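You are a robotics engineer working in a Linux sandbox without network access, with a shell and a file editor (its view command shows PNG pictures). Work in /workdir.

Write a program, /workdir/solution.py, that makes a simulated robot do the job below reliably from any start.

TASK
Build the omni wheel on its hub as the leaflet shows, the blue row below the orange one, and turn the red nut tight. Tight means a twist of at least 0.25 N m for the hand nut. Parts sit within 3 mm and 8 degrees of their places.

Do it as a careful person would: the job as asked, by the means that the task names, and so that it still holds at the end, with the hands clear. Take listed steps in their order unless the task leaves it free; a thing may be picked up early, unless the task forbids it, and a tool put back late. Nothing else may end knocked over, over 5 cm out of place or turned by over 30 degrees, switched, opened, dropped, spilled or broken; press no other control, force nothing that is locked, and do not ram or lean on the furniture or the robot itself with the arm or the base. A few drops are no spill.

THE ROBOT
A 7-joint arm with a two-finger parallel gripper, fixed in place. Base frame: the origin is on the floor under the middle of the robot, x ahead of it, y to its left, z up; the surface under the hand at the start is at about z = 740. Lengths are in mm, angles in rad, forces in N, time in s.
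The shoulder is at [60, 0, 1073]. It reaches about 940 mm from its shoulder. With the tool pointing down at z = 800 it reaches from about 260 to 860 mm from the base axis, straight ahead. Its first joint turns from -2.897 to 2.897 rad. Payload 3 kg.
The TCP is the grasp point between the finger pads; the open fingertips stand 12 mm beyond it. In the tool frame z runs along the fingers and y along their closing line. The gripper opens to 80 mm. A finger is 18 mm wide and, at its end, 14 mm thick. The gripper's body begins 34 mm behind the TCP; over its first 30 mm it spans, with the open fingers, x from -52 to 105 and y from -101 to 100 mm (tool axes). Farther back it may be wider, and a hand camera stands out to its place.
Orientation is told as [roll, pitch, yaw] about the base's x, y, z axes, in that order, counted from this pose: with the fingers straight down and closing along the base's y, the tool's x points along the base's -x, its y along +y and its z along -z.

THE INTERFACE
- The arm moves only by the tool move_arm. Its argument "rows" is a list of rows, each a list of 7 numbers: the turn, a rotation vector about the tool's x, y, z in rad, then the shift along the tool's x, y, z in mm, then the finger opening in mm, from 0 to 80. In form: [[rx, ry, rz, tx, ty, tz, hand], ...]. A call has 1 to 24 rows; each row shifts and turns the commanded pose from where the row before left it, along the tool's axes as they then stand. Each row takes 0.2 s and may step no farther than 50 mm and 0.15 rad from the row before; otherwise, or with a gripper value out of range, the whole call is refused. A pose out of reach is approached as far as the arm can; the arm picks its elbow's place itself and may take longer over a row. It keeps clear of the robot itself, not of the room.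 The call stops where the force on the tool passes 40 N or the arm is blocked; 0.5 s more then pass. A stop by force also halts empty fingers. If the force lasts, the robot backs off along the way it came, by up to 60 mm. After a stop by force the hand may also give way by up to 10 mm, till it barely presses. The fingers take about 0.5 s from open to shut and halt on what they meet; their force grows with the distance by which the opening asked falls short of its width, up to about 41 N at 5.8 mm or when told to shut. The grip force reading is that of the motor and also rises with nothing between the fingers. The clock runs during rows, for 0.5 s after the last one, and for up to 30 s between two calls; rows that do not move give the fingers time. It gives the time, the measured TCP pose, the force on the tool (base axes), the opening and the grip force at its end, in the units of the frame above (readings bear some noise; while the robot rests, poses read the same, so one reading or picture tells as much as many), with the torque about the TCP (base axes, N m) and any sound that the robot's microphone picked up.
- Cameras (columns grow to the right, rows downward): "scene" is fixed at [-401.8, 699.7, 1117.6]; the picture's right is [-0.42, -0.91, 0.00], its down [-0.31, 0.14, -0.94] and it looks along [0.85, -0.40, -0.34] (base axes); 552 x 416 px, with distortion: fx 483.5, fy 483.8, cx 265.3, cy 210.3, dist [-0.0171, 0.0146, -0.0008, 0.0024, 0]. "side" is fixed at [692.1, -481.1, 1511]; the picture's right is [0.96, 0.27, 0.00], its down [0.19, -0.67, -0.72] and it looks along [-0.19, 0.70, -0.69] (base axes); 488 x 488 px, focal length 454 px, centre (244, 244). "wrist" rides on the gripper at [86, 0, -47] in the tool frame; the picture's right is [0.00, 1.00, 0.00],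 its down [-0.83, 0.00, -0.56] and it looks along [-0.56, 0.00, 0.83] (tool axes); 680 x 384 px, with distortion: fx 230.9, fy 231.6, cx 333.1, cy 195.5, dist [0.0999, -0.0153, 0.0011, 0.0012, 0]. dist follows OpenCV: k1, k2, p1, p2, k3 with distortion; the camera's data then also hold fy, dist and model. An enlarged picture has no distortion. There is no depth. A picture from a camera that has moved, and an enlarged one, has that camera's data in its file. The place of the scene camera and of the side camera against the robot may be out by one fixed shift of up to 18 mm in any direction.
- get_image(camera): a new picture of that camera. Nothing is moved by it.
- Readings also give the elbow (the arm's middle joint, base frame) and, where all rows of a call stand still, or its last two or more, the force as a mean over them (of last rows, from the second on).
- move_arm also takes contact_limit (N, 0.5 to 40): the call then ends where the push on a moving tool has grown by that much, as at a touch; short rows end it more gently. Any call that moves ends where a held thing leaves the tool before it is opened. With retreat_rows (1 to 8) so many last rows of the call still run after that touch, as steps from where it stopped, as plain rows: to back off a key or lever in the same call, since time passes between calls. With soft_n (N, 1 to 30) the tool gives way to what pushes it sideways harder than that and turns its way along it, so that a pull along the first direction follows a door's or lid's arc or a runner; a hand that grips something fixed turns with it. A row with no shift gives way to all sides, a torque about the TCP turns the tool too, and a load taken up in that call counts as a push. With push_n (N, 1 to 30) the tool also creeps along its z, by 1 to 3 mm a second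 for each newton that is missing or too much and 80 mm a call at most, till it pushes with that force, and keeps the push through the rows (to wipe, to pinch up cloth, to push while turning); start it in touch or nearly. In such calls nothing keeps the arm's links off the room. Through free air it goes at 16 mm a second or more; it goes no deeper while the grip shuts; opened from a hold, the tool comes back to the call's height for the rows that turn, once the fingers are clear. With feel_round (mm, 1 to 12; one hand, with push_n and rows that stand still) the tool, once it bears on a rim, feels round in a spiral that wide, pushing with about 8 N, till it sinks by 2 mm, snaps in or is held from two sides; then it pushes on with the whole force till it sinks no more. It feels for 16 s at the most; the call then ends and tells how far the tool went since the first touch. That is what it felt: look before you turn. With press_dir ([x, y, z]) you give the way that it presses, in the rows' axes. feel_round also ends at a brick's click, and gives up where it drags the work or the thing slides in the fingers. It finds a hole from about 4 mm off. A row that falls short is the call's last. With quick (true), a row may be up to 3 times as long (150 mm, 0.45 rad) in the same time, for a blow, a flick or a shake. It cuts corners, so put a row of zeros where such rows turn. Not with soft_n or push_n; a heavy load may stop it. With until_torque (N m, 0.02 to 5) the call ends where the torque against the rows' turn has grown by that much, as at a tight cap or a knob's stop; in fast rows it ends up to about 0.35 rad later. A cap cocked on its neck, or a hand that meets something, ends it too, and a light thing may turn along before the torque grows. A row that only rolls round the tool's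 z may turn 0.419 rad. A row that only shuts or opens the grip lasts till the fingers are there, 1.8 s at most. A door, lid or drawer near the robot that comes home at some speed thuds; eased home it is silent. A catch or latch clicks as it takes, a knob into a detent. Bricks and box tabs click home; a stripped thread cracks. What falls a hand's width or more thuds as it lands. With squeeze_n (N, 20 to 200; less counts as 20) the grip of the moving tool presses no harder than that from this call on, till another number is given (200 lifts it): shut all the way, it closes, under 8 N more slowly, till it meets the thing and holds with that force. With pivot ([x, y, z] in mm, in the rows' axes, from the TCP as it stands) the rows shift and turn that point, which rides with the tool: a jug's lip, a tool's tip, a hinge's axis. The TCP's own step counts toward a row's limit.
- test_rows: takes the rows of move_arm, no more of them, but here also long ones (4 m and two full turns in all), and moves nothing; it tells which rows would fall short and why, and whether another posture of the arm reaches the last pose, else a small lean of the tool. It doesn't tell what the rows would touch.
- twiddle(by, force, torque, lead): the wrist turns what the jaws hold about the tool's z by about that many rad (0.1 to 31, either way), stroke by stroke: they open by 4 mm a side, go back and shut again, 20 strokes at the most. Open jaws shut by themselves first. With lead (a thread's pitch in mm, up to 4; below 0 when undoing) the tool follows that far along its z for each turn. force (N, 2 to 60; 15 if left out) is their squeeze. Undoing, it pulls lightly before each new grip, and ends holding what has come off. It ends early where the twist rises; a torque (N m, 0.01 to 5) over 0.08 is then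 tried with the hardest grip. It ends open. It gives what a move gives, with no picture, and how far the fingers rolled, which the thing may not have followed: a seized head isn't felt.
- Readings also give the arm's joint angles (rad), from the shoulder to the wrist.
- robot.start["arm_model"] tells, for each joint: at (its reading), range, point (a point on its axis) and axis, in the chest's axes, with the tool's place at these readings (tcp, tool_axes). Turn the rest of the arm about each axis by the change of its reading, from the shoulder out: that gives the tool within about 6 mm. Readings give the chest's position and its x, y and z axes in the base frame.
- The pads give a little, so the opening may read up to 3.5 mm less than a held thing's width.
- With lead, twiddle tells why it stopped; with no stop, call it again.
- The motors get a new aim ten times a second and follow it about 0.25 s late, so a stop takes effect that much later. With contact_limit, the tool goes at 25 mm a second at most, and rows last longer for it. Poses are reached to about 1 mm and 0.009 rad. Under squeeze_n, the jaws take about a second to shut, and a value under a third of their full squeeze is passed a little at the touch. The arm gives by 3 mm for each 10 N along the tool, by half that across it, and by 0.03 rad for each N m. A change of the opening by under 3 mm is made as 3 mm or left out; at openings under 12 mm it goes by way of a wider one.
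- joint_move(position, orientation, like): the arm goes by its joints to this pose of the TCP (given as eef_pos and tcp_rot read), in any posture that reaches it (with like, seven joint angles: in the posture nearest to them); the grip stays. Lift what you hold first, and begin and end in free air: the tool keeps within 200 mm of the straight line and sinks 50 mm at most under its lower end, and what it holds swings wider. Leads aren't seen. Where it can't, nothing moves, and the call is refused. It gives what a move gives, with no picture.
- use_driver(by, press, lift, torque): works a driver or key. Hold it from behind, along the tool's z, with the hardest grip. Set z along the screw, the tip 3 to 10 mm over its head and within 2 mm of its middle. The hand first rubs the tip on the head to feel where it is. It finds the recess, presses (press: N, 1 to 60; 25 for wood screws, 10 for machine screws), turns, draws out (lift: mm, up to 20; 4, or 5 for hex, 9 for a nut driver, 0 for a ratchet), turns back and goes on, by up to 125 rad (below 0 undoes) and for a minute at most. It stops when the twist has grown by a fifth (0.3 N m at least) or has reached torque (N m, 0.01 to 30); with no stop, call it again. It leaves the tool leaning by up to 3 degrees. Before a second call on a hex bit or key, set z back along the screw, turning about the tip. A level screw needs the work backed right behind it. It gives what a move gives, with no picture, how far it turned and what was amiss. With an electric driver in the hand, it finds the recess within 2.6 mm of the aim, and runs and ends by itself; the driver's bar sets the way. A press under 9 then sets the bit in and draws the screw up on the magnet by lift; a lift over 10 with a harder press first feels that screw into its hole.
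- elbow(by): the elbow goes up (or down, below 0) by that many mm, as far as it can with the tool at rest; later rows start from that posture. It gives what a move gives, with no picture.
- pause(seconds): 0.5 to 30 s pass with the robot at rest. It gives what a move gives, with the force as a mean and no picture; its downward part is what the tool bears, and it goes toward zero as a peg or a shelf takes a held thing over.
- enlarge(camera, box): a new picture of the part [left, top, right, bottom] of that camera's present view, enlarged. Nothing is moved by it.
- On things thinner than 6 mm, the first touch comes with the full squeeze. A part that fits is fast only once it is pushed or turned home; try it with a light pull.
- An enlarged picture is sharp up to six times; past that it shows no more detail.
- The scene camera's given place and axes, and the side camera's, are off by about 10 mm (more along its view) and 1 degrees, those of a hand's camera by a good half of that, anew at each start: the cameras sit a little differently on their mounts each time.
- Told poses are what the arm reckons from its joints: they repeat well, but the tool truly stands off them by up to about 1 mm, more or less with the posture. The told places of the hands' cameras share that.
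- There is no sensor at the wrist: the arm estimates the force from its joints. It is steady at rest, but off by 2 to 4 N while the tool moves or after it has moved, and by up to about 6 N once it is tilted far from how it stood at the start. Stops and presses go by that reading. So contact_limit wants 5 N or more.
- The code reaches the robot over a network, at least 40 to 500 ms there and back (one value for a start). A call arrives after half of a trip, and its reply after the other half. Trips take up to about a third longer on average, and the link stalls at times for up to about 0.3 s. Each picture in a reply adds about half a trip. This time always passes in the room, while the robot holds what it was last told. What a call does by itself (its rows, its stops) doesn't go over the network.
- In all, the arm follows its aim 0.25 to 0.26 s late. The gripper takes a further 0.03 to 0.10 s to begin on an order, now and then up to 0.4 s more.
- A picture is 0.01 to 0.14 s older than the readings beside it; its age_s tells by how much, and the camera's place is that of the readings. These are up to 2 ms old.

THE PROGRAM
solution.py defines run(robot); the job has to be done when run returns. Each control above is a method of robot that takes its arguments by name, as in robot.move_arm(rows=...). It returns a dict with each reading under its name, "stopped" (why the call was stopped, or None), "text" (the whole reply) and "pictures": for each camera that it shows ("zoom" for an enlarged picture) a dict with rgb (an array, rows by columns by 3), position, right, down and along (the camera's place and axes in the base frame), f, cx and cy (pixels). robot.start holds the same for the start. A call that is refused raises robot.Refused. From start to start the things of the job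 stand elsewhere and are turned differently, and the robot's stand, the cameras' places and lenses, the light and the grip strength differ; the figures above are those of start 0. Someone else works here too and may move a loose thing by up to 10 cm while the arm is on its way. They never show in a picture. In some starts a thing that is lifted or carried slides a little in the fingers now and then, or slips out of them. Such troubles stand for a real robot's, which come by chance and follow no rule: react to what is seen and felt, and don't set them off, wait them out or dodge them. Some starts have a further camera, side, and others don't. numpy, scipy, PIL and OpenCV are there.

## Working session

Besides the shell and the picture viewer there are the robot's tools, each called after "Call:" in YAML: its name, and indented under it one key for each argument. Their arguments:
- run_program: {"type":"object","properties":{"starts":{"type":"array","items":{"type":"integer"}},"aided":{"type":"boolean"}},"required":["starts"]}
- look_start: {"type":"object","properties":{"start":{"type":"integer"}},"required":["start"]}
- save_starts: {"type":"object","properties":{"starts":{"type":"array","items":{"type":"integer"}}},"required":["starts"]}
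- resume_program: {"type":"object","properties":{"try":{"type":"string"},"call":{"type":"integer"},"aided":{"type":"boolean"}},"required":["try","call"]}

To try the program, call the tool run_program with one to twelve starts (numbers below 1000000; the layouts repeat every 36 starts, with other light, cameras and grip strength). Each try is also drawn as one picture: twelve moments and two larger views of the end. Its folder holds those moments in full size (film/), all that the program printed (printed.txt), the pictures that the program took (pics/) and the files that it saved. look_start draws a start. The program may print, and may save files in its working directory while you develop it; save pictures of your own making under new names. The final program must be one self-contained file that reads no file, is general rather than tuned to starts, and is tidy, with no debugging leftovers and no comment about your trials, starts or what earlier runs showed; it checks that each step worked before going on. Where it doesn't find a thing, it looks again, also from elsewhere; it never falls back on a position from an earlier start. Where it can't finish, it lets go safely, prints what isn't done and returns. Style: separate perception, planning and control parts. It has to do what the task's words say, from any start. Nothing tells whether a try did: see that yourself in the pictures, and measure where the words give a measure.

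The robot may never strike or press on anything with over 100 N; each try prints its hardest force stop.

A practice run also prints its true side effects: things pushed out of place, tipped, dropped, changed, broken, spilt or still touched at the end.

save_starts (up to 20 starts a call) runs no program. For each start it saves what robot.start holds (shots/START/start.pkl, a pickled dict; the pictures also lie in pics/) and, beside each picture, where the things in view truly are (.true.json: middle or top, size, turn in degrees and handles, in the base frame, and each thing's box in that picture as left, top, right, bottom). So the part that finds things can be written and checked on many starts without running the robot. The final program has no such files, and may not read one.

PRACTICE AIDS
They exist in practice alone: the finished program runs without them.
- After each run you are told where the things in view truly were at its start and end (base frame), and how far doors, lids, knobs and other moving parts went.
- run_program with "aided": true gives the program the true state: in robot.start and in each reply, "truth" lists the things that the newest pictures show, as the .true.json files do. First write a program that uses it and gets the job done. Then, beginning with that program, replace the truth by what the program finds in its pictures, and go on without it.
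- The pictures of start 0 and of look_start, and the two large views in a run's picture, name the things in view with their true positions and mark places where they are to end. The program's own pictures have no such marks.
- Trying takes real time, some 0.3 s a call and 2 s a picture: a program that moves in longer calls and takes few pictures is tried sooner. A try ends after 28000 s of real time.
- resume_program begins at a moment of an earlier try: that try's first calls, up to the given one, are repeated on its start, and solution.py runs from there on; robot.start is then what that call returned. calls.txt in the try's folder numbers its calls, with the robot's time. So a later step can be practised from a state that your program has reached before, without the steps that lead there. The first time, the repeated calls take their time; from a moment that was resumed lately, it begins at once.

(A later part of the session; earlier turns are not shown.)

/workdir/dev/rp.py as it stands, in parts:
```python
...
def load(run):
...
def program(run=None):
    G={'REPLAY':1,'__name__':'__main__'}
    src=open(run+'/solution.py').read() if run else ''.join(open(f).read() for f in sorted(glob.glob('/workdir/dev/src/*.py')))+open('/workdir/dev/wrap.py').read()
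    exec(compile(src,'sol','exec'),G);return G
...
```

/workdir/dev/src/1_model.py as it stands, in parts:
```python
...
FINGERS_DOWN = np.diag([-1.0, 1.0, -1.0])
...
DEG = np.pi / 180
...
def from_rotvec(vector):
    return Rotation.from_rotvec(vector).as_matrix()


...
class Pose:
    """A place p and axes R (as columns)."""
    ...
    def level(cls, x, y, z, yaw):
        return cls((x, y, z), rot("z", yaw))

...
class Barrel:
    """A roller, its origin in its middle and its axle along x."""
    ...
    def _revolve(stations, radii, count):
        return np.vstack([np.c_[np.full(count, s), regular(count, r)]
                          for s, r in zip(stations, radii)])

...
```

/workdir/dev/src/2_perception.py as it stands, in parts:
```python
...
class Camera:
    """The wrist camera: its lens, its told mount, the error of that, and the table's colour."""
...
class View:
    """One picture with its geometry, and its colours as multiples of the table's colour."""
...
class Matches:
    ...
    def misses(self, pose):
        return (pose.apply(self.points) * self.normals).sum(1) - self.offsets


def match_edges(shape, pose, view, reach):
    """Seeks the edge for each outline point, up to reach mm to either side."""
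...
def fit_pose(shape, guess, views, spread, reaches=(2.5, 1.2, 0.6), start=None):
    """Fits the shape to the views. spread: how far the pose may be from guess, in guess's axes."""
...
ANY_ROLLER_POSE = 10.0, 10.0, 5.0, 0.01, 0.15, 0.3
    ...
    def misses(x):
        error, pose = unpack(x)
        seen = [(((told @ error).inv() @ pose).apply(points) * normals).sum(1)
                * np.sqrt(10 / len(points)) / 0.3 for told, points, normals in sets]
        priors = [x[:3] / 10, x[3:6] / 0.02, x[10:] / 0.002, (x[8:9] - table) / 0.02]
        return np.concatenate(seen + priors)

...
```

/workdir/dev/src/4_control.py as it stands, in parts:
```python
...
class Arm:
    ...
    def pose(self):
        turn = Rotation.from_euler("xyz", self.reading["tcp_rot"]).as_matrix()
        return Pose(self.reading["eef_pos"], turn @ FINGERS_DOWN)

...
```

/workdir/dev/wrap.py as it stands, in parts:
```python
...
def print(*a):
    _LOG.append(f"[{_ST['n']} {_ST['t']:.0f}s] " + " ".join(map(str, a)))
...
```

Call:
run_program:
  starts: [0,2,11,16]

```text
start 0: the program ran to its end; ended at 773 s after 370 calls; force stops 0; side effects: none; picture: runs/013_start0/film.png
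truly, at the start (base frame, mm): slotted carrier middle [269.0, 333.0, 747.0], turned 56.0 degrees; wheel roller middle [589.0, 236.0, 751.0], turned 103.0 degrees; wheel roller middle [366.0, 241.0, 751.0], turned -105.0 degrees; wheel roller middle [602.0, 150.0, 755.0], turned -132.0 degrees; wheel roller middle [614.0, 421.0, 751.0], turned -173.0 degrees; wheel roller middle [899.0, 87.0, 751.0], turned -8.0 degrees; wheel roller middle [438.0, 225.0, 751.0], turned -134.0 degrees; plain cover middle [181.0, 559.0, 744.0], turned -69.0 degrees; slotted carrier middle [398.0, 482.0, 747.0], turned -46.0 degrees; wheel roller middle [372.0, 173.0, 751.0], turned -138.0 degrees; wheel roller middle [515.0, 26.0, 751.0], turned -65.0 degrees; wheel roller middle [632.0, -81.0, 751.0], turned 163.0 degrees; wheel roller middle [490.0, 83.0, 751.0], turned 33.0 degrees; wheel roller middle [808.0, 233.0, 751.0], turned 147.0 degrees; wheel roller middle [854.0, 13.0, 751.0], turned -89.0 degrees; plain cover middle [384.0, 723.0, 744.0], turned 144.0 degrees
truly, at the end (base frame, mm): slotted carrier middle [505.0, 308.0, 781.0], turned 15.0 degrees; wheel roller middle [645.0, 344.0, 751.0], turned 180.0 degrees; wheel roller middle [568.0, 325.0, 785.0], turned -75.0 degrees; wheel roller middle [602.0, 150.0, 755.0], turned -132.0 degrees; wheel roller middle [705.0, 285.0, 751.0], turned 145.0 degrees; wheel roller middle [899.0, 87.0, 751.0], turned -8.0 degrees; wheel roller middle [346.0, 285.0, 751.0], turned -135.0 degrees; plain cover middle [181.0, 559.0, 744.0], turned -69.0 degrees; slotted carrier middle [398.0, 482.0, 747.0], turned -46.0 degrees; wheel roller middle [387.0, 185.0, 751.0], turned -135.0 degrees; wheel roller middle [266.0, 364.0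, 751.0], turned 0.0 degrees; wheel roller middle [626.0, -55.0, 751.0], turned -180.0 degrees; wheel roller middle [487.0, 165.0, 751.0], turned 90.0 degrees; wheel roller middle [808.0, 233.0, 751.0], turned 147.0 degrees; wheel roller middle [766.0, 25.0, 751.0], turned -90.0 degrees; plain cover middle [384.0, 723.0, 744.0], turned 144.0 degrees
[250 470s] Trying again: the part can't be got into the right grip.
[331 605s] Trying again: there is no clear way.
[337 630s] Trying again: there is no clear way.
[343 655s] Trying again: there is no clear way.
[349 681s] Trying again: there is no clear way.
[355 708s] Trying again: there is no clear way.
[361 734s] Trying again: there is no clear way.
[367 761s] Trying again: there is no clear way.
[370 773s] Stopped at the blue row's rollers: it went wrong too often.

start 2: the program ran to its end; ended at 727 s after 547 calls; force stops 0; side effects: none; picture: runs/013_start2/film.png
truly, at the start (base frame, mm): slotted carrier middle [215.0, 469.0, 747.0], turned -114.0 degrees; wheel roller middle [361.0, 284.0, 751.0], turned -165.0 degrees; wheel roller middle [529.0, 512.0, 751.0], turned 152.0 degrees; wheel roller middle [609.0, 71.0, 751.0], turned -169.0 degrees; wheel roller middle [498.0, 145.0, 751.0], turned 154.0 degrees; wheel roller middle [776.0, 82.0, 751.0], turned -180.0 degrees; wheel roller middle [533.0, 214.0, 755.0], turned 55.0 degrees; plain cover middle [34.0, 678.0, 744.0], turned -24.0 degrees; slotted carrier middle [351.0, 617.0, 747.0], turned -41.0 degrees; wheel roller middle [399.0, 379.0, 751.0], turned 149.0 degrees; wheel roller middle [695.0, 271.0, 755.0], turned 63.0 degrees; wheel roller middle [467.0, 231.0, 753.0], turned -131.0 degrees; wheel roller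 middle [784.0, 325.0, 751.0], turned 136.0 degrees; wheel roller middle [569.0, 118.0, 751.0], turned -102.0 degrees; wheel roller middle [410.0, 201.0, 751.0], turned 159.0 degrees; plain cover middle [199.0, 820.0, 744.0], turned -144.0 degrees
truly, at the end (base frame, mm): slotted carrier middle [435.0, 448.0, 781.0], turned -105.0 degrees; wheel roller middle [498.0, 465.0, 785.0], turned -75.0 degrees; wheel roller middle [452.0, 512.0, 785.0], turned 165.0 degrees; wheel roller middle [253.0, 500.0, 751.0], turned -136.0 degrees; wheel roller middle [389.0, 495.0, 785.0], turned -135.0 degrees; wheel roller middle [372.0, 431.0, 785.0], turned 105.0 degrees; wheel roller middle [533.0, 214.0, 755.0], turned 55.0 degrees; plain cover middle [34.0, 678.0, 744.0], turned -24.0 degrees; slotted carrier middle [351.0, 617.0, 747.0], turned -41.0 degrees; wheel roller middle [274.0, 400.0, 751.0], turned 178.0 degrees; wheel roller middle [695.0, 271.0, 755.0], turned 63.0 degrees; wheel roller middle [467.0, 231.0, 753.0], turned -131.0 degrees; wheel roller middle [254.0, 502.0, 772.0], turned -137.0 degrees; wheel roller middle [150.0, 521.0, 751.0], turned -46.0 degrees; wheel roller middle [393.0, 301.0, 751.0], turned -137.0 degrees; plain cover middle [199.0, 820.0, 744.0], turned -144.0 degrees
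[258 398s] Trying again: the part can't be got into the right grip.
[435 613s] Trying again: the part has moved.
[445 622s] Trying again: the part has moved.
[455 631s] Trying again: the part has moved.
[465 641s] Trying again: the part has moved.
[513 696s] Trying again: the part has moved.
[523 705s] Trying again: the part has moved.
[533 714s] Trying again: the part has moved.
[543 724s] Trying again: the part has moved.
[547 727s] Stopped at the blue row's rollers: it went wrong too often.

start 11: the program ran to its end; ended at 639 s after 411 calls; force stops 0; side effects: none; picture: runs/013_start11/film.png
truly, at the start (base frame, mm): slotted carrier middle [504.0, -16.0, 747.0], turned 96.0 degrees; wheel roller middle [885.0, -329.0, 751.0], turned 90.0 degrees; wheel roller middle [432.0, -353.0, 751.0], turned 108.0 degrees; wheel roller middle [738.0, -216.0, 751.0], turned 22.0 degrees; wheel roller middle [717.0, -30.0, 751.0], turned -110.0 degrees; wheel roller middle [559.0, -522.0, 751.0], turned 20.0 degrees; wheel roller middle [717.0, -363.0, 751.0], turned -165.0 degrees; plain cover middle [528.0, 388.0, 744.0], turned -23.0 degrees; slotted carrier middle [712.0, 184.0, 747.0], turned -92.0 degrees; wheel roller middle [626.0, -117.0, 752.0], turned -111.0 degrees; wheel roller middle [506.0, -216.0, 755.0], turned 47.0 degrees; wheel roller middle [708.0, -442.0, 751.0], turned -115.0 degrees; wheel roller middle [636.0, -458.0, 751.0], turned -137.0 degrees; wheel roller middle [745.0, -98.0, 751.0], turned 18.0 degrees; wheel roller middle [437.0, -239.0, 751.0], turned -1.0 degrees; plain cover middle [746.0, 397.0, 744.0], turned 149.0 degrees
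truly, at the end (base frame, mm): slotted carrier middle [625.0, -36.0, 788.0], turned 90.0 degrees; wheel roller middle [885.0, -329.0, 751.0], turned 90.0 degrees; wheel roller middle [552.0, -441.0, 751.0], turned 92.0 degrees; wheel roller middle [665.0, 84.0, 751.0], turned 153.0 degrees; wheel roller middle [551.0, 141.0, 751.0], turned -90.0 degrees; wheel roller middle [613.0, -440.0, 751.0], turned 46.0 degrees; wheel roller middle [423.0, 112.0, 751.0], turned 51.0 degrees; plain cover middle [528.0, 388.0, 744.0], turned -23.0 degrees; slotted carrier middle [712.0, 184.0, 747.0], turned -92.0 degrees; wheel roller middle [682.0, -4.0, 781.0], turned -58.0 degrees; wheel roller middle [507.0, -216.0, 755.0], turned 47.0 degrees; wheel roller middle [472.0, -39.0, 751.0], turned 0.0 degrees; wheel roller middle [628.0, 13.0, 786.0], turned -174.0 degrees; wheel roller middle [551.0, 240.0, 751.0], turned 46.0 degrees; wheel roller middle [626.0, 27.0, 769.0], turned 0.0 degrees; plain cover middle [746.0, 397.0, 744.0], turned 149.0 degrees
 was cut short (stopped in row 4: the held thing left the tool; the commanded pose is now the measured one).
[240 383s] Trying again: the roller isn't in its slots.
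[338 506s] Trying again: the part can't be got into the right grip.
[347 516s] Trying again: the part has moved.
[370 546s] Trying again: the roller isn't in its slots.
[377 553s] Trying again: there is no clear way.
[408 626s] Trying again: there is no clear way.
[411 638s] Stopped at the blue row's rollers: it went wrong too often.

start 16: the program ran to its end; ended at 829 s after 441 calls; force stops 0; side effects: none; picture: runs/013_start16/film.png
truly, at the start (base frame, mm): slotted carrier middle [339.0, 136.0, 747.0], turned -154.0 degrees; wheel roller middle [491.0, -441.0, 751.0], turned 119.0 degrees; wheel roller middle [535.0, -553.0, 751.0], turned 88.0 degrees; wheel roller middle [336.0, -440.0, 751.0], turned 1.0 degrees; wheel roller middle [668.0, -309.0, 751.0], turned -147.0 degrees; wheel roller middle [287.0, -15.0, 751.0], turned -30.0 degrees; wheel roller middle [403.0, -467.0, 751.0], turned 89.0 degrees; plain cover middle [336.0, 397.0, 744.0], turned 159.0 degrees; slotted carrier middle [553.0, 150.0, 747.0], turned -103.0 degrees; wheel roller middle [302.0, -320.0, 751.0], turned 69.0 degrees; wheel roller middle [305.0, -225.0, 751.0], turned -105.0 degrees; wheel roller middle [358.0, -46.0, 751.0], turned -180.0 degrees; wheel roller middle [425.0, -138.0, 751.0], turned 4.0 degrees; wheel roller middle [351.0, -124.0, 751.0], turned 49.0 degrees; wheel roller middle [605.0, -121.0, 751.0], turned -66.0 degrees; plain cover middle [537.0, 367.0, 744.0], turned -89.0 degrees
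truly, at the end (base frame, mm): slotted carrier middle [475.0, -40.0, 781.0], turned 150.0 degrees; wheel roller middle [502.0, -460.0, 751.0], turned 134.0 degrees; wheel roller middle [535.0, -553.0, 751.0], turned 88.0 degrees; wheel roller middle [532.0, -72.0, 785.0], turned 60.0 degrees; wheel roller middle [668.0, -309.0, 751.0], turned -147.0 degrees; wheel roller middle [287.0, -15.0, 751.0], turned -30.0 degrees; wheel roller middle [403.0, -467.0, 751.0], turned 89.0 degrees; plain cover middle [336.0, 397.0, 744.0], turned 159.0 degrees; slotted carrier middle [553.0, 150.0, 747.0], turned -103.0 degrees; wheel roller middle [302.0, -320.0, 751.0], turned 69.0 degrees; wheel roller middle [531.0, -8.0, 785.0], turned -60.0 degrees; wheel roller middle [581.0, -138.0, 751.0], turned -45.0 degrees; wheel roller middle [603.0, -239.0, 751.0], turned 0.0 degrees; wheel roller middle [381.0, 122.0, 751.0], turned 90.0 degrees; wheel roller middle [420.0, 261.0, 751.0], turned 0.0 degrees; plain cover middle [537.0, 367.0, 744.0], turned -89.0 degrees
70 596s] Trying again: there is no clear way.
[396 642s] Trying again: there is no clear way.
[402 668s] Trying again: there is no clear way.
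[408 693s] Trying again: there is no clear way.
[414 717s] Trying again: there is no clear way.
[420 741s] Trying again: there is no clear way.
[426 767s] Trying again: there is no clear way.
[432 792s] Trying again: there is no clear way.
[438 817s] Trying again: there is no clear way.
[441 829s] Stopped at the blue row's rollers: it went wrong too often.
```

```bash
cd /workdir; for s in 0 2 11 16; do echo == $s; grep -E "calib|press|hub \[|leaflet|rack|cpu" runs/013_start$s/log.txt | cut -c1-170; done; grep -vE "calib|press|hub \[|leaflet|rack|stock" runs/013_start0/log.txt | sed -n '10,28p' | cut -c1-150
```

```text
== 0
[8 14s] leaflet [ 460.1  635.3  740.   785.8  288.1  740.   574.4  742.4 1010. ]
[24 44s] calib 4 blueCarrier [268.7 332.9 740. ] yaw 56.1 tilt 0.0 q 0.00 err [ 1.6 -3.8 15.7] [7.7 1.1 1.5] res 1.1 colour [179. 156. 123.]
[26 51s] press [269.4 333.1 766.4] [-1.1, -0.1, 8.3] 'n: [0.1, -0.0, 1073.1]\nchest axes: [[1.0, 0.0, 0.0001], [0.0, 1.0, 0.0001], [-0.0001, -0.0001, 1.0]]'
[27 53s] calib 4 blueCarrier [268.7 332.9 740.8] yaw 56.1 tilt 0.0 q 0.00 err [ 1.6 -3.4 15. ] [7.8 1.  1.6] res 1.1 colour [179. 156. 123.]
[27 53s] leaflet [ 475.5  621.7  740.8  787.4  317.   740.8  582.5  731.2 1010.8]
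[27 53s] rack [659.8 115.1 741.2] yaw 45.1 tilt 0.0 q 0.74
[31 62s] hub [506.  307.7 773.6] yaw 15.1 tilt 0.0 q 0.96 | base [505.9 308.5 740.8] yaw 40.6 tilt 0.0 q 0.95
[34 67s] hub [505.7 307.6 775.4] yaw 15.1 tilt 0.1 q 0.77 | base [505.9 308.5 740.8] yaw 40.6 tilt 0.0 q 0.95
[370 773s] cpu 328
== 2
[8 12s] leaflet [ 386.9  692.9  740.   728.9  361.9  740.   493.3  802.9 1010. ]
[24 38s] calib 4 blueCarrier [214.6 469.8 740. ] yaw 7.2 tilt 0.0 q 0.00 err [-9.7  4.2  7.1] [  0.7   4.4 -18.1] res 1.1 colour [180. 162. 123.]
[26 44s] press [214.7 469.8 766. ] [-1.9, -0.7, 6.7] 'osition: [-0.0, -0.1, 1073.1]\nchest axes: [[1.0, 0.0, 0.0], [0.0, 1.0, 0.0001], [0.0, -0.0001, 1.0]]'
[27 46s] calib 4 blueCarrier [214.6 469.8 740.4] yaw 7.2 tilt 0.0 q 0.00 err [-9.7  4.4  6.7] [  0.7   4.5 -18.2] res 1.1 colour [180. 162. 123.]
[27 46s] leaflet [ 706.   376.   740.4  413.   698.8  740.4  830.6  489.1 1010.4]
[27 46s] rack [581.6 261.  740.8] yaw 46.4 tilt 0.0 q 0.84
[31 54s] hub [434.2 449.8 773.4] yaw 16.3 tilt 0.0 q 1.00 | base [433.9 450.5 740.4] yaw 40.6 tilt 0.0 q 0.94
[34 58s] hub [433.8 449.2 773.3] yaw 16.3 tilt 0.1 q 0.32 | base [433.9 450.5 740.4] yaw 40.6 tilt 0.0 q 0.94
[37 60s] hub [433.7 449.4 772.7] yaw 16.2 tilt 0.1 q 0.91 | base [433.9 450.5 740.4] yaw 40.6 tilt 0.0 q 0.94
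[547 727s] cpu 181
== 11
[8 11s] leaflet [ 873.7 -265.5  740.   820.1  207.5  740.  1030.7 -247.7 1010. ]
[24 38s] calib 4 blueCarrier [504.1 -15.6 740. ] yaw 35.6 tilt 0.0 q 0.00 err [ 0.8 -1.7 -3.5] [-2.8  1.6  2.7] res 1.1 colour [189. 143. 102.]
[26 45s] press [503.6 -15.9 767.7] [-1.4, 1.7, 1.9] '\nchest position: [-0.0, 0.0, 1073.0]\nchest axes: [[1.0, 0.0, 0.0], [0.0, 1.0, 0.0], [0.0, 0.0, 1.0]]'
[27 46s] calib 4 blueCarrier [504.1 -15.6 742.1] yaw 35.6 tilt 0.0 q 0.00 err [ 0.8 -0.5 -5.3] [-2.9  1.7  2.7] res 1.0 colour [189. 143. 102.]
[27 46s] leaflet [ 832.4  184.4  742.1  869.  -250.   742.1  977.4  196.7 1012.1]
[27 46s] rack [ 596.9 -287.9  742.4] yaw -0.6 tilt 0.0 q 0.79
[31 54s] hub [625.6 -39.4 775. ] yaw 29.5 tilt 0.0 q 1.00 | base [626.4 -38.6 742.1] yaw 0.0 tilt 0.0 q 0.94
[34 59s] hub [624.9 -39.3 775.7] yaw 29.4 tilt 0.1 q 0.37 | base [626.4 -38.6 742.1] yaw 0.0 tilt 0.0 q 0.94
[37 61s] hub [624.9 -39.  774.9] yaw 29.4 tilt 0.1 q 0.88 | base [626.4 -38.6 742.1] yaw 0.0 tilt 0.0 q 0.94
[411 638s] cpu 189
== 16
[8 10s] leaflet [ 640.4 -286.3  740.   639.6  189.7  740.   817.9 -286.  1010. ]
[24 34s] calib 4 blueCover [335.9 397.2 740. ] yaw 39.0 tilt 0.0 q 0.00 err [-2.2 -4.4  9.1] [-6.3 -5.7 -4.7] res 0.9 colour [177. 163. 132.]
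[26 40s] press [335.9 396.7 761.4] [-1.4, -1.4, 9.1] 'n: [-0.0, 0.1, 1073.0]\nchest axes: [[1.0, 0.0, 0.0001], [0.0, 1.0, 0.0001], [-0.0001, -0.0001, 1.0]]'
[27 41s] calib 4 blueCover [335.9 397.2 740.8] yaw 39.0 tilt 0.0 q 0.00 err [-2.3 -4.   8.4] [-6.2 -5.5 -4.9] res 1.0 colour [177. 163. 132.]
[27 41s] leaflet [ 656.6 -268.4  740.8  665.   167.5  740.8  810.1 -271.3 1010.8]
[27 41s] rack [ 449.4 -284.9  741.2] yaw 0.2 tilt 0.0 q 0.89
[31 50s] hub [475.6 -40.1 774.5] yaw -29.7 tilt 0.0 q 1.00 | base [473.8 -41.8 740.8] yaw 0.0 tilt 0.0 q 0.94
[34 54s] hub [475.  -40.  775.1] yaw -29.8 tilt 0.1 q 0.41 | base [473.8 -41.8 740.8] yaw 0.0 tilt 0.0 q 0.94
[37 56s] hub [475. -40. 775.] yaw -30.0 tilt 0.1 q 0.92 | base [473.8 -41.8 740.8] yaw 0.0 tilt 0.0 q 0.94
[441 829s] cpu 424
[104 261s]  measured blueCarrier [269.  332.8 741.1] yaw 56.1 tilt 0.1 q 0.86
[109 270s]  picked final=True gap 57.4 open 74 tilt 0 hand [ 0.  0. 16.] yaw -30
[110 270s]   held [ 0.2  0.3 16. ] moved [ 1.   0.3 -0.6] turn [-0.2 -0.  -0. ] q 0.82
[113 274s]   held [ 0.2  0.2 16. ] moved [ 0. -0.  0.] turn [-0.  -0.1  0.1] q 0.79
[117 282s]  released blueCarrier [505.7 307.9 789.3] yaw 15.0 tilt 0.0 q 0.00
[121 285s] PLATE True blueCarrier [505.8 307.4 774.8] yaw 15.1 tilt 0.0 q 0.89 dz -0.6
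[127 293s]  measured roller [365.8 241.  751.9] yaw 74.8 tilt 2.1 q 0.70
[132 301s]  picked final=True gap 20.0 open 34 tilt 8 hand [-1.   0.   5.9] yaw 180
[133 301s]   held [0.3 0.2 6.3] moved [0.2 0.2 0. ] turn [-0.  -2.3 -0.3] q 1.00
[136 305s]   held [0.3 0.2 6.4] moved [ 0.  -0.   0.1] turn [ 0.   0.1 -0.1] q 0.97
[136 305s]   carrier [505.5 307.1 775.1] 15.07 q 0.96
[140 312s]  released roller [568.4 324.2 786.5] yaw 104.9 tilt 17.1 q 0.00
[141 312s]   carrier [505.2 307.3 774.9] 15.30 q 0.93
[141 312s] SEAT True off [0.1 0.  0.3] axle [-0.5 -0.2] q 0.69
[147 320s]  measured roller [467.5 166.6 751.8] yaw 44.9 tilt 6.9 q 0.80
[151 327s]  picked final=False gap 20.0 open 34 tilt 7 hand [0.  0.  8.5] yaw 180
[156 335s]  released roller [347.  284.1 752.1] yaw 45.0 tilt 0.3 q 0.00
[165 348s]  measured roller [515.   26.4 752.1] yaw 115.3 tilt 3.3 q 0.62
[169 355s]  picked final=False gap 19.7 open 34 tilt 3 hand [0.  0.  8.5] yaw -0
```

```bash
cd /workdir; cat > dev/t3.py <<'E'
import sys;sys.path.insert(0,'dev');from rp import *;from show import tile
import re
G=program();globals().update({k:v for k,v in G.items() if k not in('print','run','__name__')})
def setup(run):
    start,rec,pics=load(run);log=open(run+'/log.txt').read()
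    cam=Camera(start['pictures']['wrist'],Pose(start['eef_pos'],Rotation.from_euler('xyz',start['tcp_rot']).as_matrix()@FINGERS_DOWN))
    l=[x for x in log.split('\n') if 'calib ' in x][-1];v=[np.array(a.split(),float) for a in re.findall(r'\[([-\d. ]+)\]',l)]
    cam.error=Pose(v[1],from_rotvec(v[2]/1000));cam.table_colour=v[3]
    def V(n):
        gap=[r['finger_gap'] for _,_,r in rec[:n] if isinstance(r,dict) and 'finger_gap' in r][-1];return View(cam,rgb(pics[n]),gap)
    return V,log,pics,v[0][2]
if __name__=='__main__':
  D=[]
  for s in (0,2,16):
    V,log,pics,tb=setup(f'runs/013_start{s}')
    for m in list(re.finditer(r'\[(\d+) \d+s\]  measured roller \[([-\d. ]+)\] yaw ([-\d.]+)',log))[:8]:
        n=int(m[1]);p=np.array(m[2].split(),float);D.append((V(n),V(max(k for k in pics if k<n)),Pose.level(p[0],p[1],tb+11,float(m[3])*DEG)))
  def model(L,r,e,ch):
    B=Barrel();st=np.linspace(-L+ch,L-ch,15);ra=r-(r-e)*(st/L)**2
    if ch: st=np.r_[-L,st,L];ra=np.r_[e-ch,ra,e-ch]
    B.skin=B._revolve(st,ra,60);return B
  for par in [(19,11,8.5,0),(19,10.95,8.6,1),(18.5,11,8.5,0),(18.5,11,8.8,0),(18,11,8.8,0),(18.5,10.8,8.5,0),(18.5,11,8.2,0),(19,11,8.2,0),(19,11,7.9,0),(19,10.8,8.2,0)]:
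    B=model(*par);o=[]
    for v,w,g in D:
        t=fit_pose(B,g,[v],(10,10,5,.01,.001,.3));m=match_edges(B,t.pose,v,.5);u=fit_pose(B,g,[w,v],ANY_ROLLER_POSE)
        o.append((t.pose.p[2]-g.p[2],np.median(np.abs(m.misses(t.pose)))*100,u.pose.p[2]-g.p[2],u.pose.tilt/DEG,u.quality*100))
    print(par,np.median(o,0).round(2),np.std(o,0))
E
python dev/t3.py; grep -vE "calib|press|hub \[|leaflet|rack|stock" runs/013_start11/log.txt | sed -n '10,62p' | cut -c1-150
```

```text
(19, 11, 8.5, 0) [-0.4  6.2  0.2  3.9 70.6] [0.3 1.2 0.4 1.8 8.8]
(19, 10.95, 8.6, 1) [-0.1  3.2  0.1  0.8 78.9] [ 0.5  2.9  0.3  1.3 10.1]
(18.5, 11, 8.5, 0) [ 0.   7.6  0.2  1.1 80. ] [ 0.4  1.4  0.3  1.3 10. ]
(18.5, 11, 8.8, 0) [-0.8  7.7 -0.2  2.4 74.4] [ 0.6  3.   0.3  1.4 10.8]
(18, 11, 8.8, 0) [ 0.1  3.  -0.1  0.8 80. ] [ 0.8  2.4  0.5  1.8 10.3]
(18.5, 10.8, 8.5, 0) [ 1.   6.8  1.6  3.7 79.4] [0.4 1.7 0.4 1.8 9.2]
(18.5, 11, 8.2, 0) [ 0.8  9.7  0.5  1.  85.6] [0.6 1.5 0.4 1.1 9.6]
(19, 11, 8.2, 0) [ 0.1  8.4  0.4  2.7 76.7] [0.3 2.1 0.4 1.5 8.8]
(19, 11, 7.9, 0) [ 0.4 10.4  0.5  1.3 78.9] [0.4 2.  0.4 1.3 7. ]
(19, 10.8, 8.2, 0) [ 1.3  6.8  1.9  5.2 77.8] [0.6 2.  0.7 1.7 8.7]
[108 228s]  measured blueCarrier [504.1 -15.6 742.4] yaw 35.6 tilt 0.1 q 0.87
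[112 234s]  picked final=True gap 57.6 open 74 tilt 0 hand [ 0.  0. 16.] yaw -90
[113 234s]   held [ 0.1  0.2 15.5] moved [ 0.3  0.2 -0.2] turn [-0.1 -0.3 -0. ] q 0.79
[116 237s]   held [ 0.1  0.2 15.5] moved [-0.  -0.  -0.1] turn [0.1 0.  0. ] q 0.79
[120 244s]  released blueCarrier [625.  -39.7 789.8] yaw 29.4 tilt 0.3 q 0.00
[124 246s] PLATE True blueCarrier [624.8 -39.7 776.1] yaw 29.1 tilt 0.2 q 0.91 dz 1.1
[130 252s]  measured roller [ 532.5 -139.6  753.7] yaw 49.0 tilt 4.1 q 0.76
[134 258s]  picked final=True gap 20.1 open 34 tilt 6 hand [-1.   0.   5.9] yaw 180
[135 258s]   held [-0.3  0.3  6. ] moved [-0.4  0.3 -0.2] turn [ 0.  -2.6  0.2] q 0.79
[138 262s]   held [0.2 0.4 5.6] moved [ 0.5  0.1 -0.4] turn [-0.   0.2 -0.1] q 0.94
[138 262s]   carrier [624.5 -39.6 776.3] 29.06 q 0.94
[142 267s]  released roller [682.   -8.  787.6] yaw 119.0 tilt 16.9 q 0.00
[143 267s]   carrier [624.4 -39.6 776.4] 29.22 q 0.92
[143 267s] SEAT True off [ 0.4  0.5 -0.5] axle [-0.8  0.6] q 0.59
[149 274s]  measured roller [ 737.7 -215.7  753.1] yaw 21.4 tilt 4.0 q 0.72
[153 281s]  picked final=False gap 19.8 open 34 tilt 4 hand [0.  0.  8.5] yaw 180
[158 289s]  released roller [491.8  38.7 753.1] yaw 0.1 tilt 0.2 q 0.00
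[167 296s]  measured roller [492.1  38.9 753.2] yaw -0.2 tilt 2.0 q 0.73
[171 303s]  picked final=True gap 20.1 open 34 tilt 2 hand [0. 0. 6.] yaw 180
[172 303s]   held [3.5 0.3 3.1] moved [ 3.8  0.3 -2.8] turn [-0.   0.4 -0.1] q 0.70
[176 310s]   held [3.7 0.3 2.9] moved [ 0.2 -0.  -0.1] turn [ 0.   0.4 -0. ] q 0.77
[176 310s]   carrier [623.9 -39.7 776. ] 29.25 q 0.93
[180 316s]  released roller [624.8  28.3 788.6] yaw 179.4 tilt 27.9 q 0.00
[181 316s]   carrier [624.  -40.3 776.1] 29.75 q 0.92
[181 316s] SEAT False off [-3.2 -9.3  6.6] axle [-9.5 -8.1] q 0.47
[181 316s] Trying again: the roller isn't in its slots.
[191 327s]  measured roller [551.6 139.6 753.5] yaw 89.5 tilt 8.2 q 0.83
[195 334s]  picked final=False gap 19.8 open 34 tilt 8 hand [0.  0.  8.5] yaw 180
[200 340s]  released roller [551.6 138.8 754.1] yaw 90.0 tilt 0.2 q 0.00
[209 349s]  measured roller [ 436.4 -239.1  753.4] yaw -2.0 tilt 2.6 q 0.66
[213 356s]  picked final=True gap 20.1 open 34 tilt 8 hand [-1.   0.   5.9] yaw 180
[214 356s]   held [-0.2  0.2  5.5] moved [-0.1  0.2  0.5] turn [ 0.  -2.5  0.1] q 0.97
[216 358s]   stop: stopped in row 4: the held thing left the tool; the commanded pose is now the measured one [468.6, -192.6, 877.4] [-1.1, 0.5, -0.4]
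[216 358s] Trying again: a move was cut short (stopped in row 4: the held thing left the tool; the commanded pose is now the measured one).
[226 366s]  measured roller [ 439.  -237.1  753.6] yaw -0.3 tilt 3.0 q 0.79
[230 372s]  picked final=True gap 20.1 open 34 tilt 7 hand [-1.   0.   5.9] yaw 180
[231 372s]   held [-0.3  0.2  6.4] moved [-0.3  0.2  0.5] turn [-0.  -2.7  0. ] q 0.91
[234 376s]   held [-0.3  0.2  6.5] moved [-0.  -0.   0.1] turn [-0.   0.1 -0. ] q 0.90
[234 376s]   carrier [624.  -40.1 775.9] 29.88 q 0.86
[239 383s]  released roller [623.3  26.1 787.9] yaw -0.2 tilt 17.1 q 0.00
[240 383s]   carrier [624.3 -40.1 776.2] 28.61 q 0.93
[240 383s] SEAT False off [0.3 0.6 7.6] axle [-4.5  7.7] q 0.86
[240 383s] Trying again: the roller isn't in its slots.
[247 390s]  gone
[253 397s]  measured roller [552.4 240.  753.2] yaw 45.0 tilt 6.0 q 0.69
[258 404s]  picked final=False gap 19.8 open 34 tilt 6 hand [0.  0.  8.5] yaw 180
[263 411s]  released roller [551.4 239.5 753.7] yaw 45.0 tilt 0.3 q 0.00
[272 421s]  measured roller [ 716.7 -362.8  753.8] yaw 14.9 tilt 9.1 q 0.56
[276 428s]  picked final=False gap 19.8 open 34 tilt 9 hand [0.  0.  8.5] yaw 180
[281 437s]  released roller [492.3  39.2 753.9] yaw -0.1 tilt 0.1 q 0.00
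[290 445s]  measured roller [492.2  39.4 753.2] yaw -0.2 tilt 0.7 q 0.81
[294 451s]  picked final=False gap 19.8 open 34 tilt 1 hand [0.  0.  8.5] yaw 180
[299 457s]  released roller [491.8  39.7 754.1] yaw 0.0 tilt 0.3 q 0.00
```

```bash
cd /workdir; python dev/rp.py runs/013_start11 3 0.8 135 172 176 181 184-186 214 217-221 234 240
```

```text
(no output)
```

View /workdir/dev/m.png

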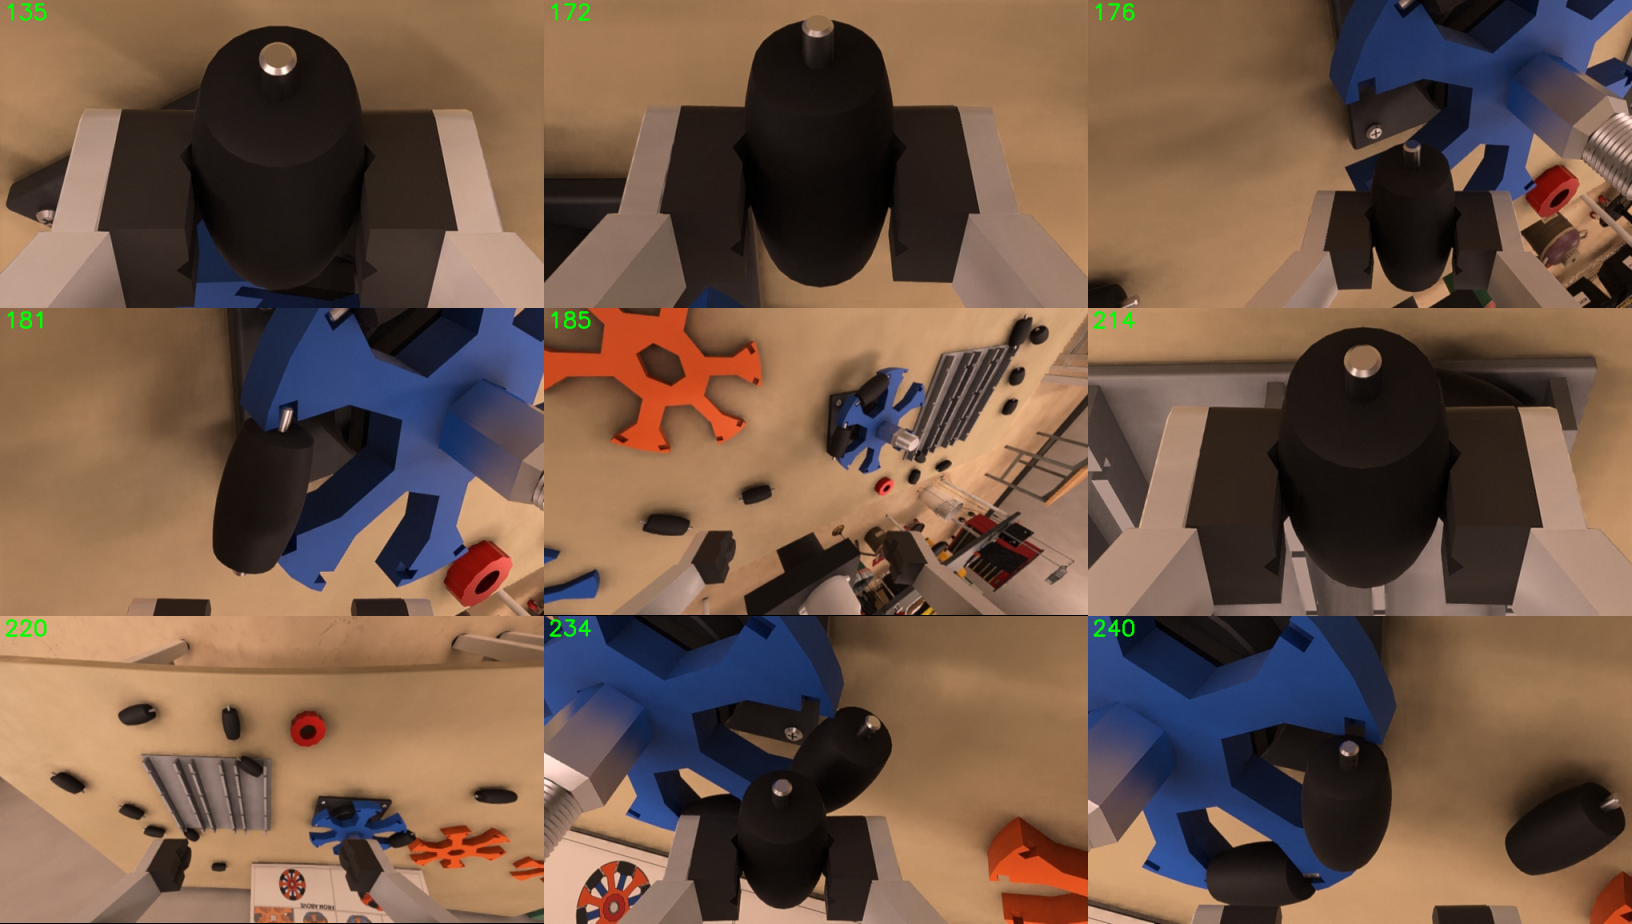

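```bash
cd /workdir; grep -B7 -m1 "no clear way" runs/013_start0/log.txt | cut -c1-150; echo; grep -B7 -m1 "no clear way" runs/013_start16/log.txt | cut -c1-150; echo;  grep -B14 -m1 "has moved" runs/013_start2/log.txt | cut -c1-150; grep -n "released roller \[25" runs/013_start2/log.txt; grep stock runs/013_start2/log.txt | sed 's/roller //g' | cut -c1-600; python dev/rp.py runs/013_start2 4 0.6 418-436
```

```text
[295 536s]  measured roller [854.1  12.2 752. ] yaw 90.8 tilt 4.0 q 0.84
[299 544s]  picked final=False gap 20.0 open 34 tilt 4 hand [0.  0.  8.5] yaw 180
[304 552s]  released roller [766.6  24.2 752.3] yaw 90.0 tilt 0.2 q 0.00
[313 563s]  measured roller [626.2 -55.5 751.6] yaw -0.1 tilt 0.2 q 0.79
[317 570s]  picked final=False gap 19.7 open 34 tilt 0 hand [0.  0.  8.5] yaw 180
[322 578s]  released roller [626.2 -55.9 752.9] yaw 0.0 tilt 0.1 q 0.00
[328 588s]  gone
[331 605s] Trying again: there is no clear way.

[167 260s]  measured roller [422.2 260.4 751.7] yaw 0.6 tilt 0.3 q 0.67
[172 266s]  picked final=False gap 20.0 open 34 tilt 0 hand [0.  0.  8.5] yaw -0
[177 272s]  released roller [421.8 260.9 752.3] yaw 0.1 tilt 0.2 q 0.00
[186 280s]  measured roller [380.6 122.  752.3] yaw 90.1 tilt 7.3 q 0.69
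[190 286s]  picked final=False gap 20.0 open 34 tilt 7 hand [0.  0.  8.5] yaw 180
[193 290s]   stop: stopped in row 8: the force on the tool changed by as much as was asked; the commanded pos [381.3, 121.8, 760.8] [-0.3, 1.2, 0.9] 2
[195 292s]  released roller [381.3 121.4 752.6] yaw 90.3 tilt 0.3 q 0.00
[201 298s] Trying again: there is no clear way.

[390 558s]   carrier [436.1 449.3 775. ] 16.38 q 0.98
[390 558s] SEAT True off [ 1.  -0.1 -0.7] axle [ 0.5 -1.2] q 0.67
[396 566s]  measured roller [775.9  82.2 751.7] yaw 2.0 tilt 2.8 q 0.87
[400 571s]  picked final=True gap 20.5 open 34 tilt 7 hand [ 1.  -0.   5.9] yaw -0
[401 571s]   held [-0.2 -0.   6.9] moved [-0.  -0.   0.7] turn [ 0.1 -2.9  0.5] q 0.92
[404 575s]   held [-0.1 -0.1  6.9] moved [ 0.2 -0.   0. ] turn [0.  0.2 0.1] q 0.90
[404 575s]   carrier [434.9 449.6 775.1] 16.42 q 0.89
[409 582s]  released roller [372.4 430.9 786.4] yaw -73.4 tilt 16.6 q 0.00
[410 582s]   carrier [434.8 450.1 774.8] 16.37 q 0.95
[410 582s] SEAT True off [-0.3 -0.3 -0.8] axle [-0.2  0.4] q 0.70
[416 590s]  measured roller [783.4 325.4 751.7] yaw 137.7 tilt 4.8 q 0.84
[421 596s]  picked final=False gap 20.1 open 34 tilt 5 hand [0.  0.  8.5] yaw 180
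[424 603s]   stop: stopped in row 5: the force on the tool changed by as much as was asked; the commanded pos [253.2, 501.2, 781.5] [-2.1, -0.6, 1.9] 
[426 606s]  released roller [253.  501.  772.9] yaw -135.1 tilt 0.2 q 0.00
[435 613s] Trying again: the part has moved.
60:[294 444s]  released roller [252.3 500.9 764.4] yaw 45.1 tilt 0.2 q 0.00
97:[426 606s]  released roller [253.  501.  772.9] yaw -135.1 tilt 0.2 q 0.00
[46 83s] stock [529. 516. 747.] 0.98; [399. 379. 749.] 0.97; blueCarrier [214. 470. 740.] 0.93; orangeCarrier [350. 618. 740.] 0.86; [417. 205. 749.] 0.94; [367. 286. 748.] 0.62; [695. 280. 750.] 0.82; [535. 218. 750.] 0.88; blueCover [ 36. 674. 739.] 0.89; orangeCover [199. 821. 740.] 0.84; [774.  92. 751.] 0.97; [466. 234. 750.] 0.96; [566. 124. 750.] 0.86; [606.  77. 750.] 0.86; [499. 150. 749.] 0.87; [903.  68. 754.] 0.58; nut [722. 168. 740.] 0.77
```

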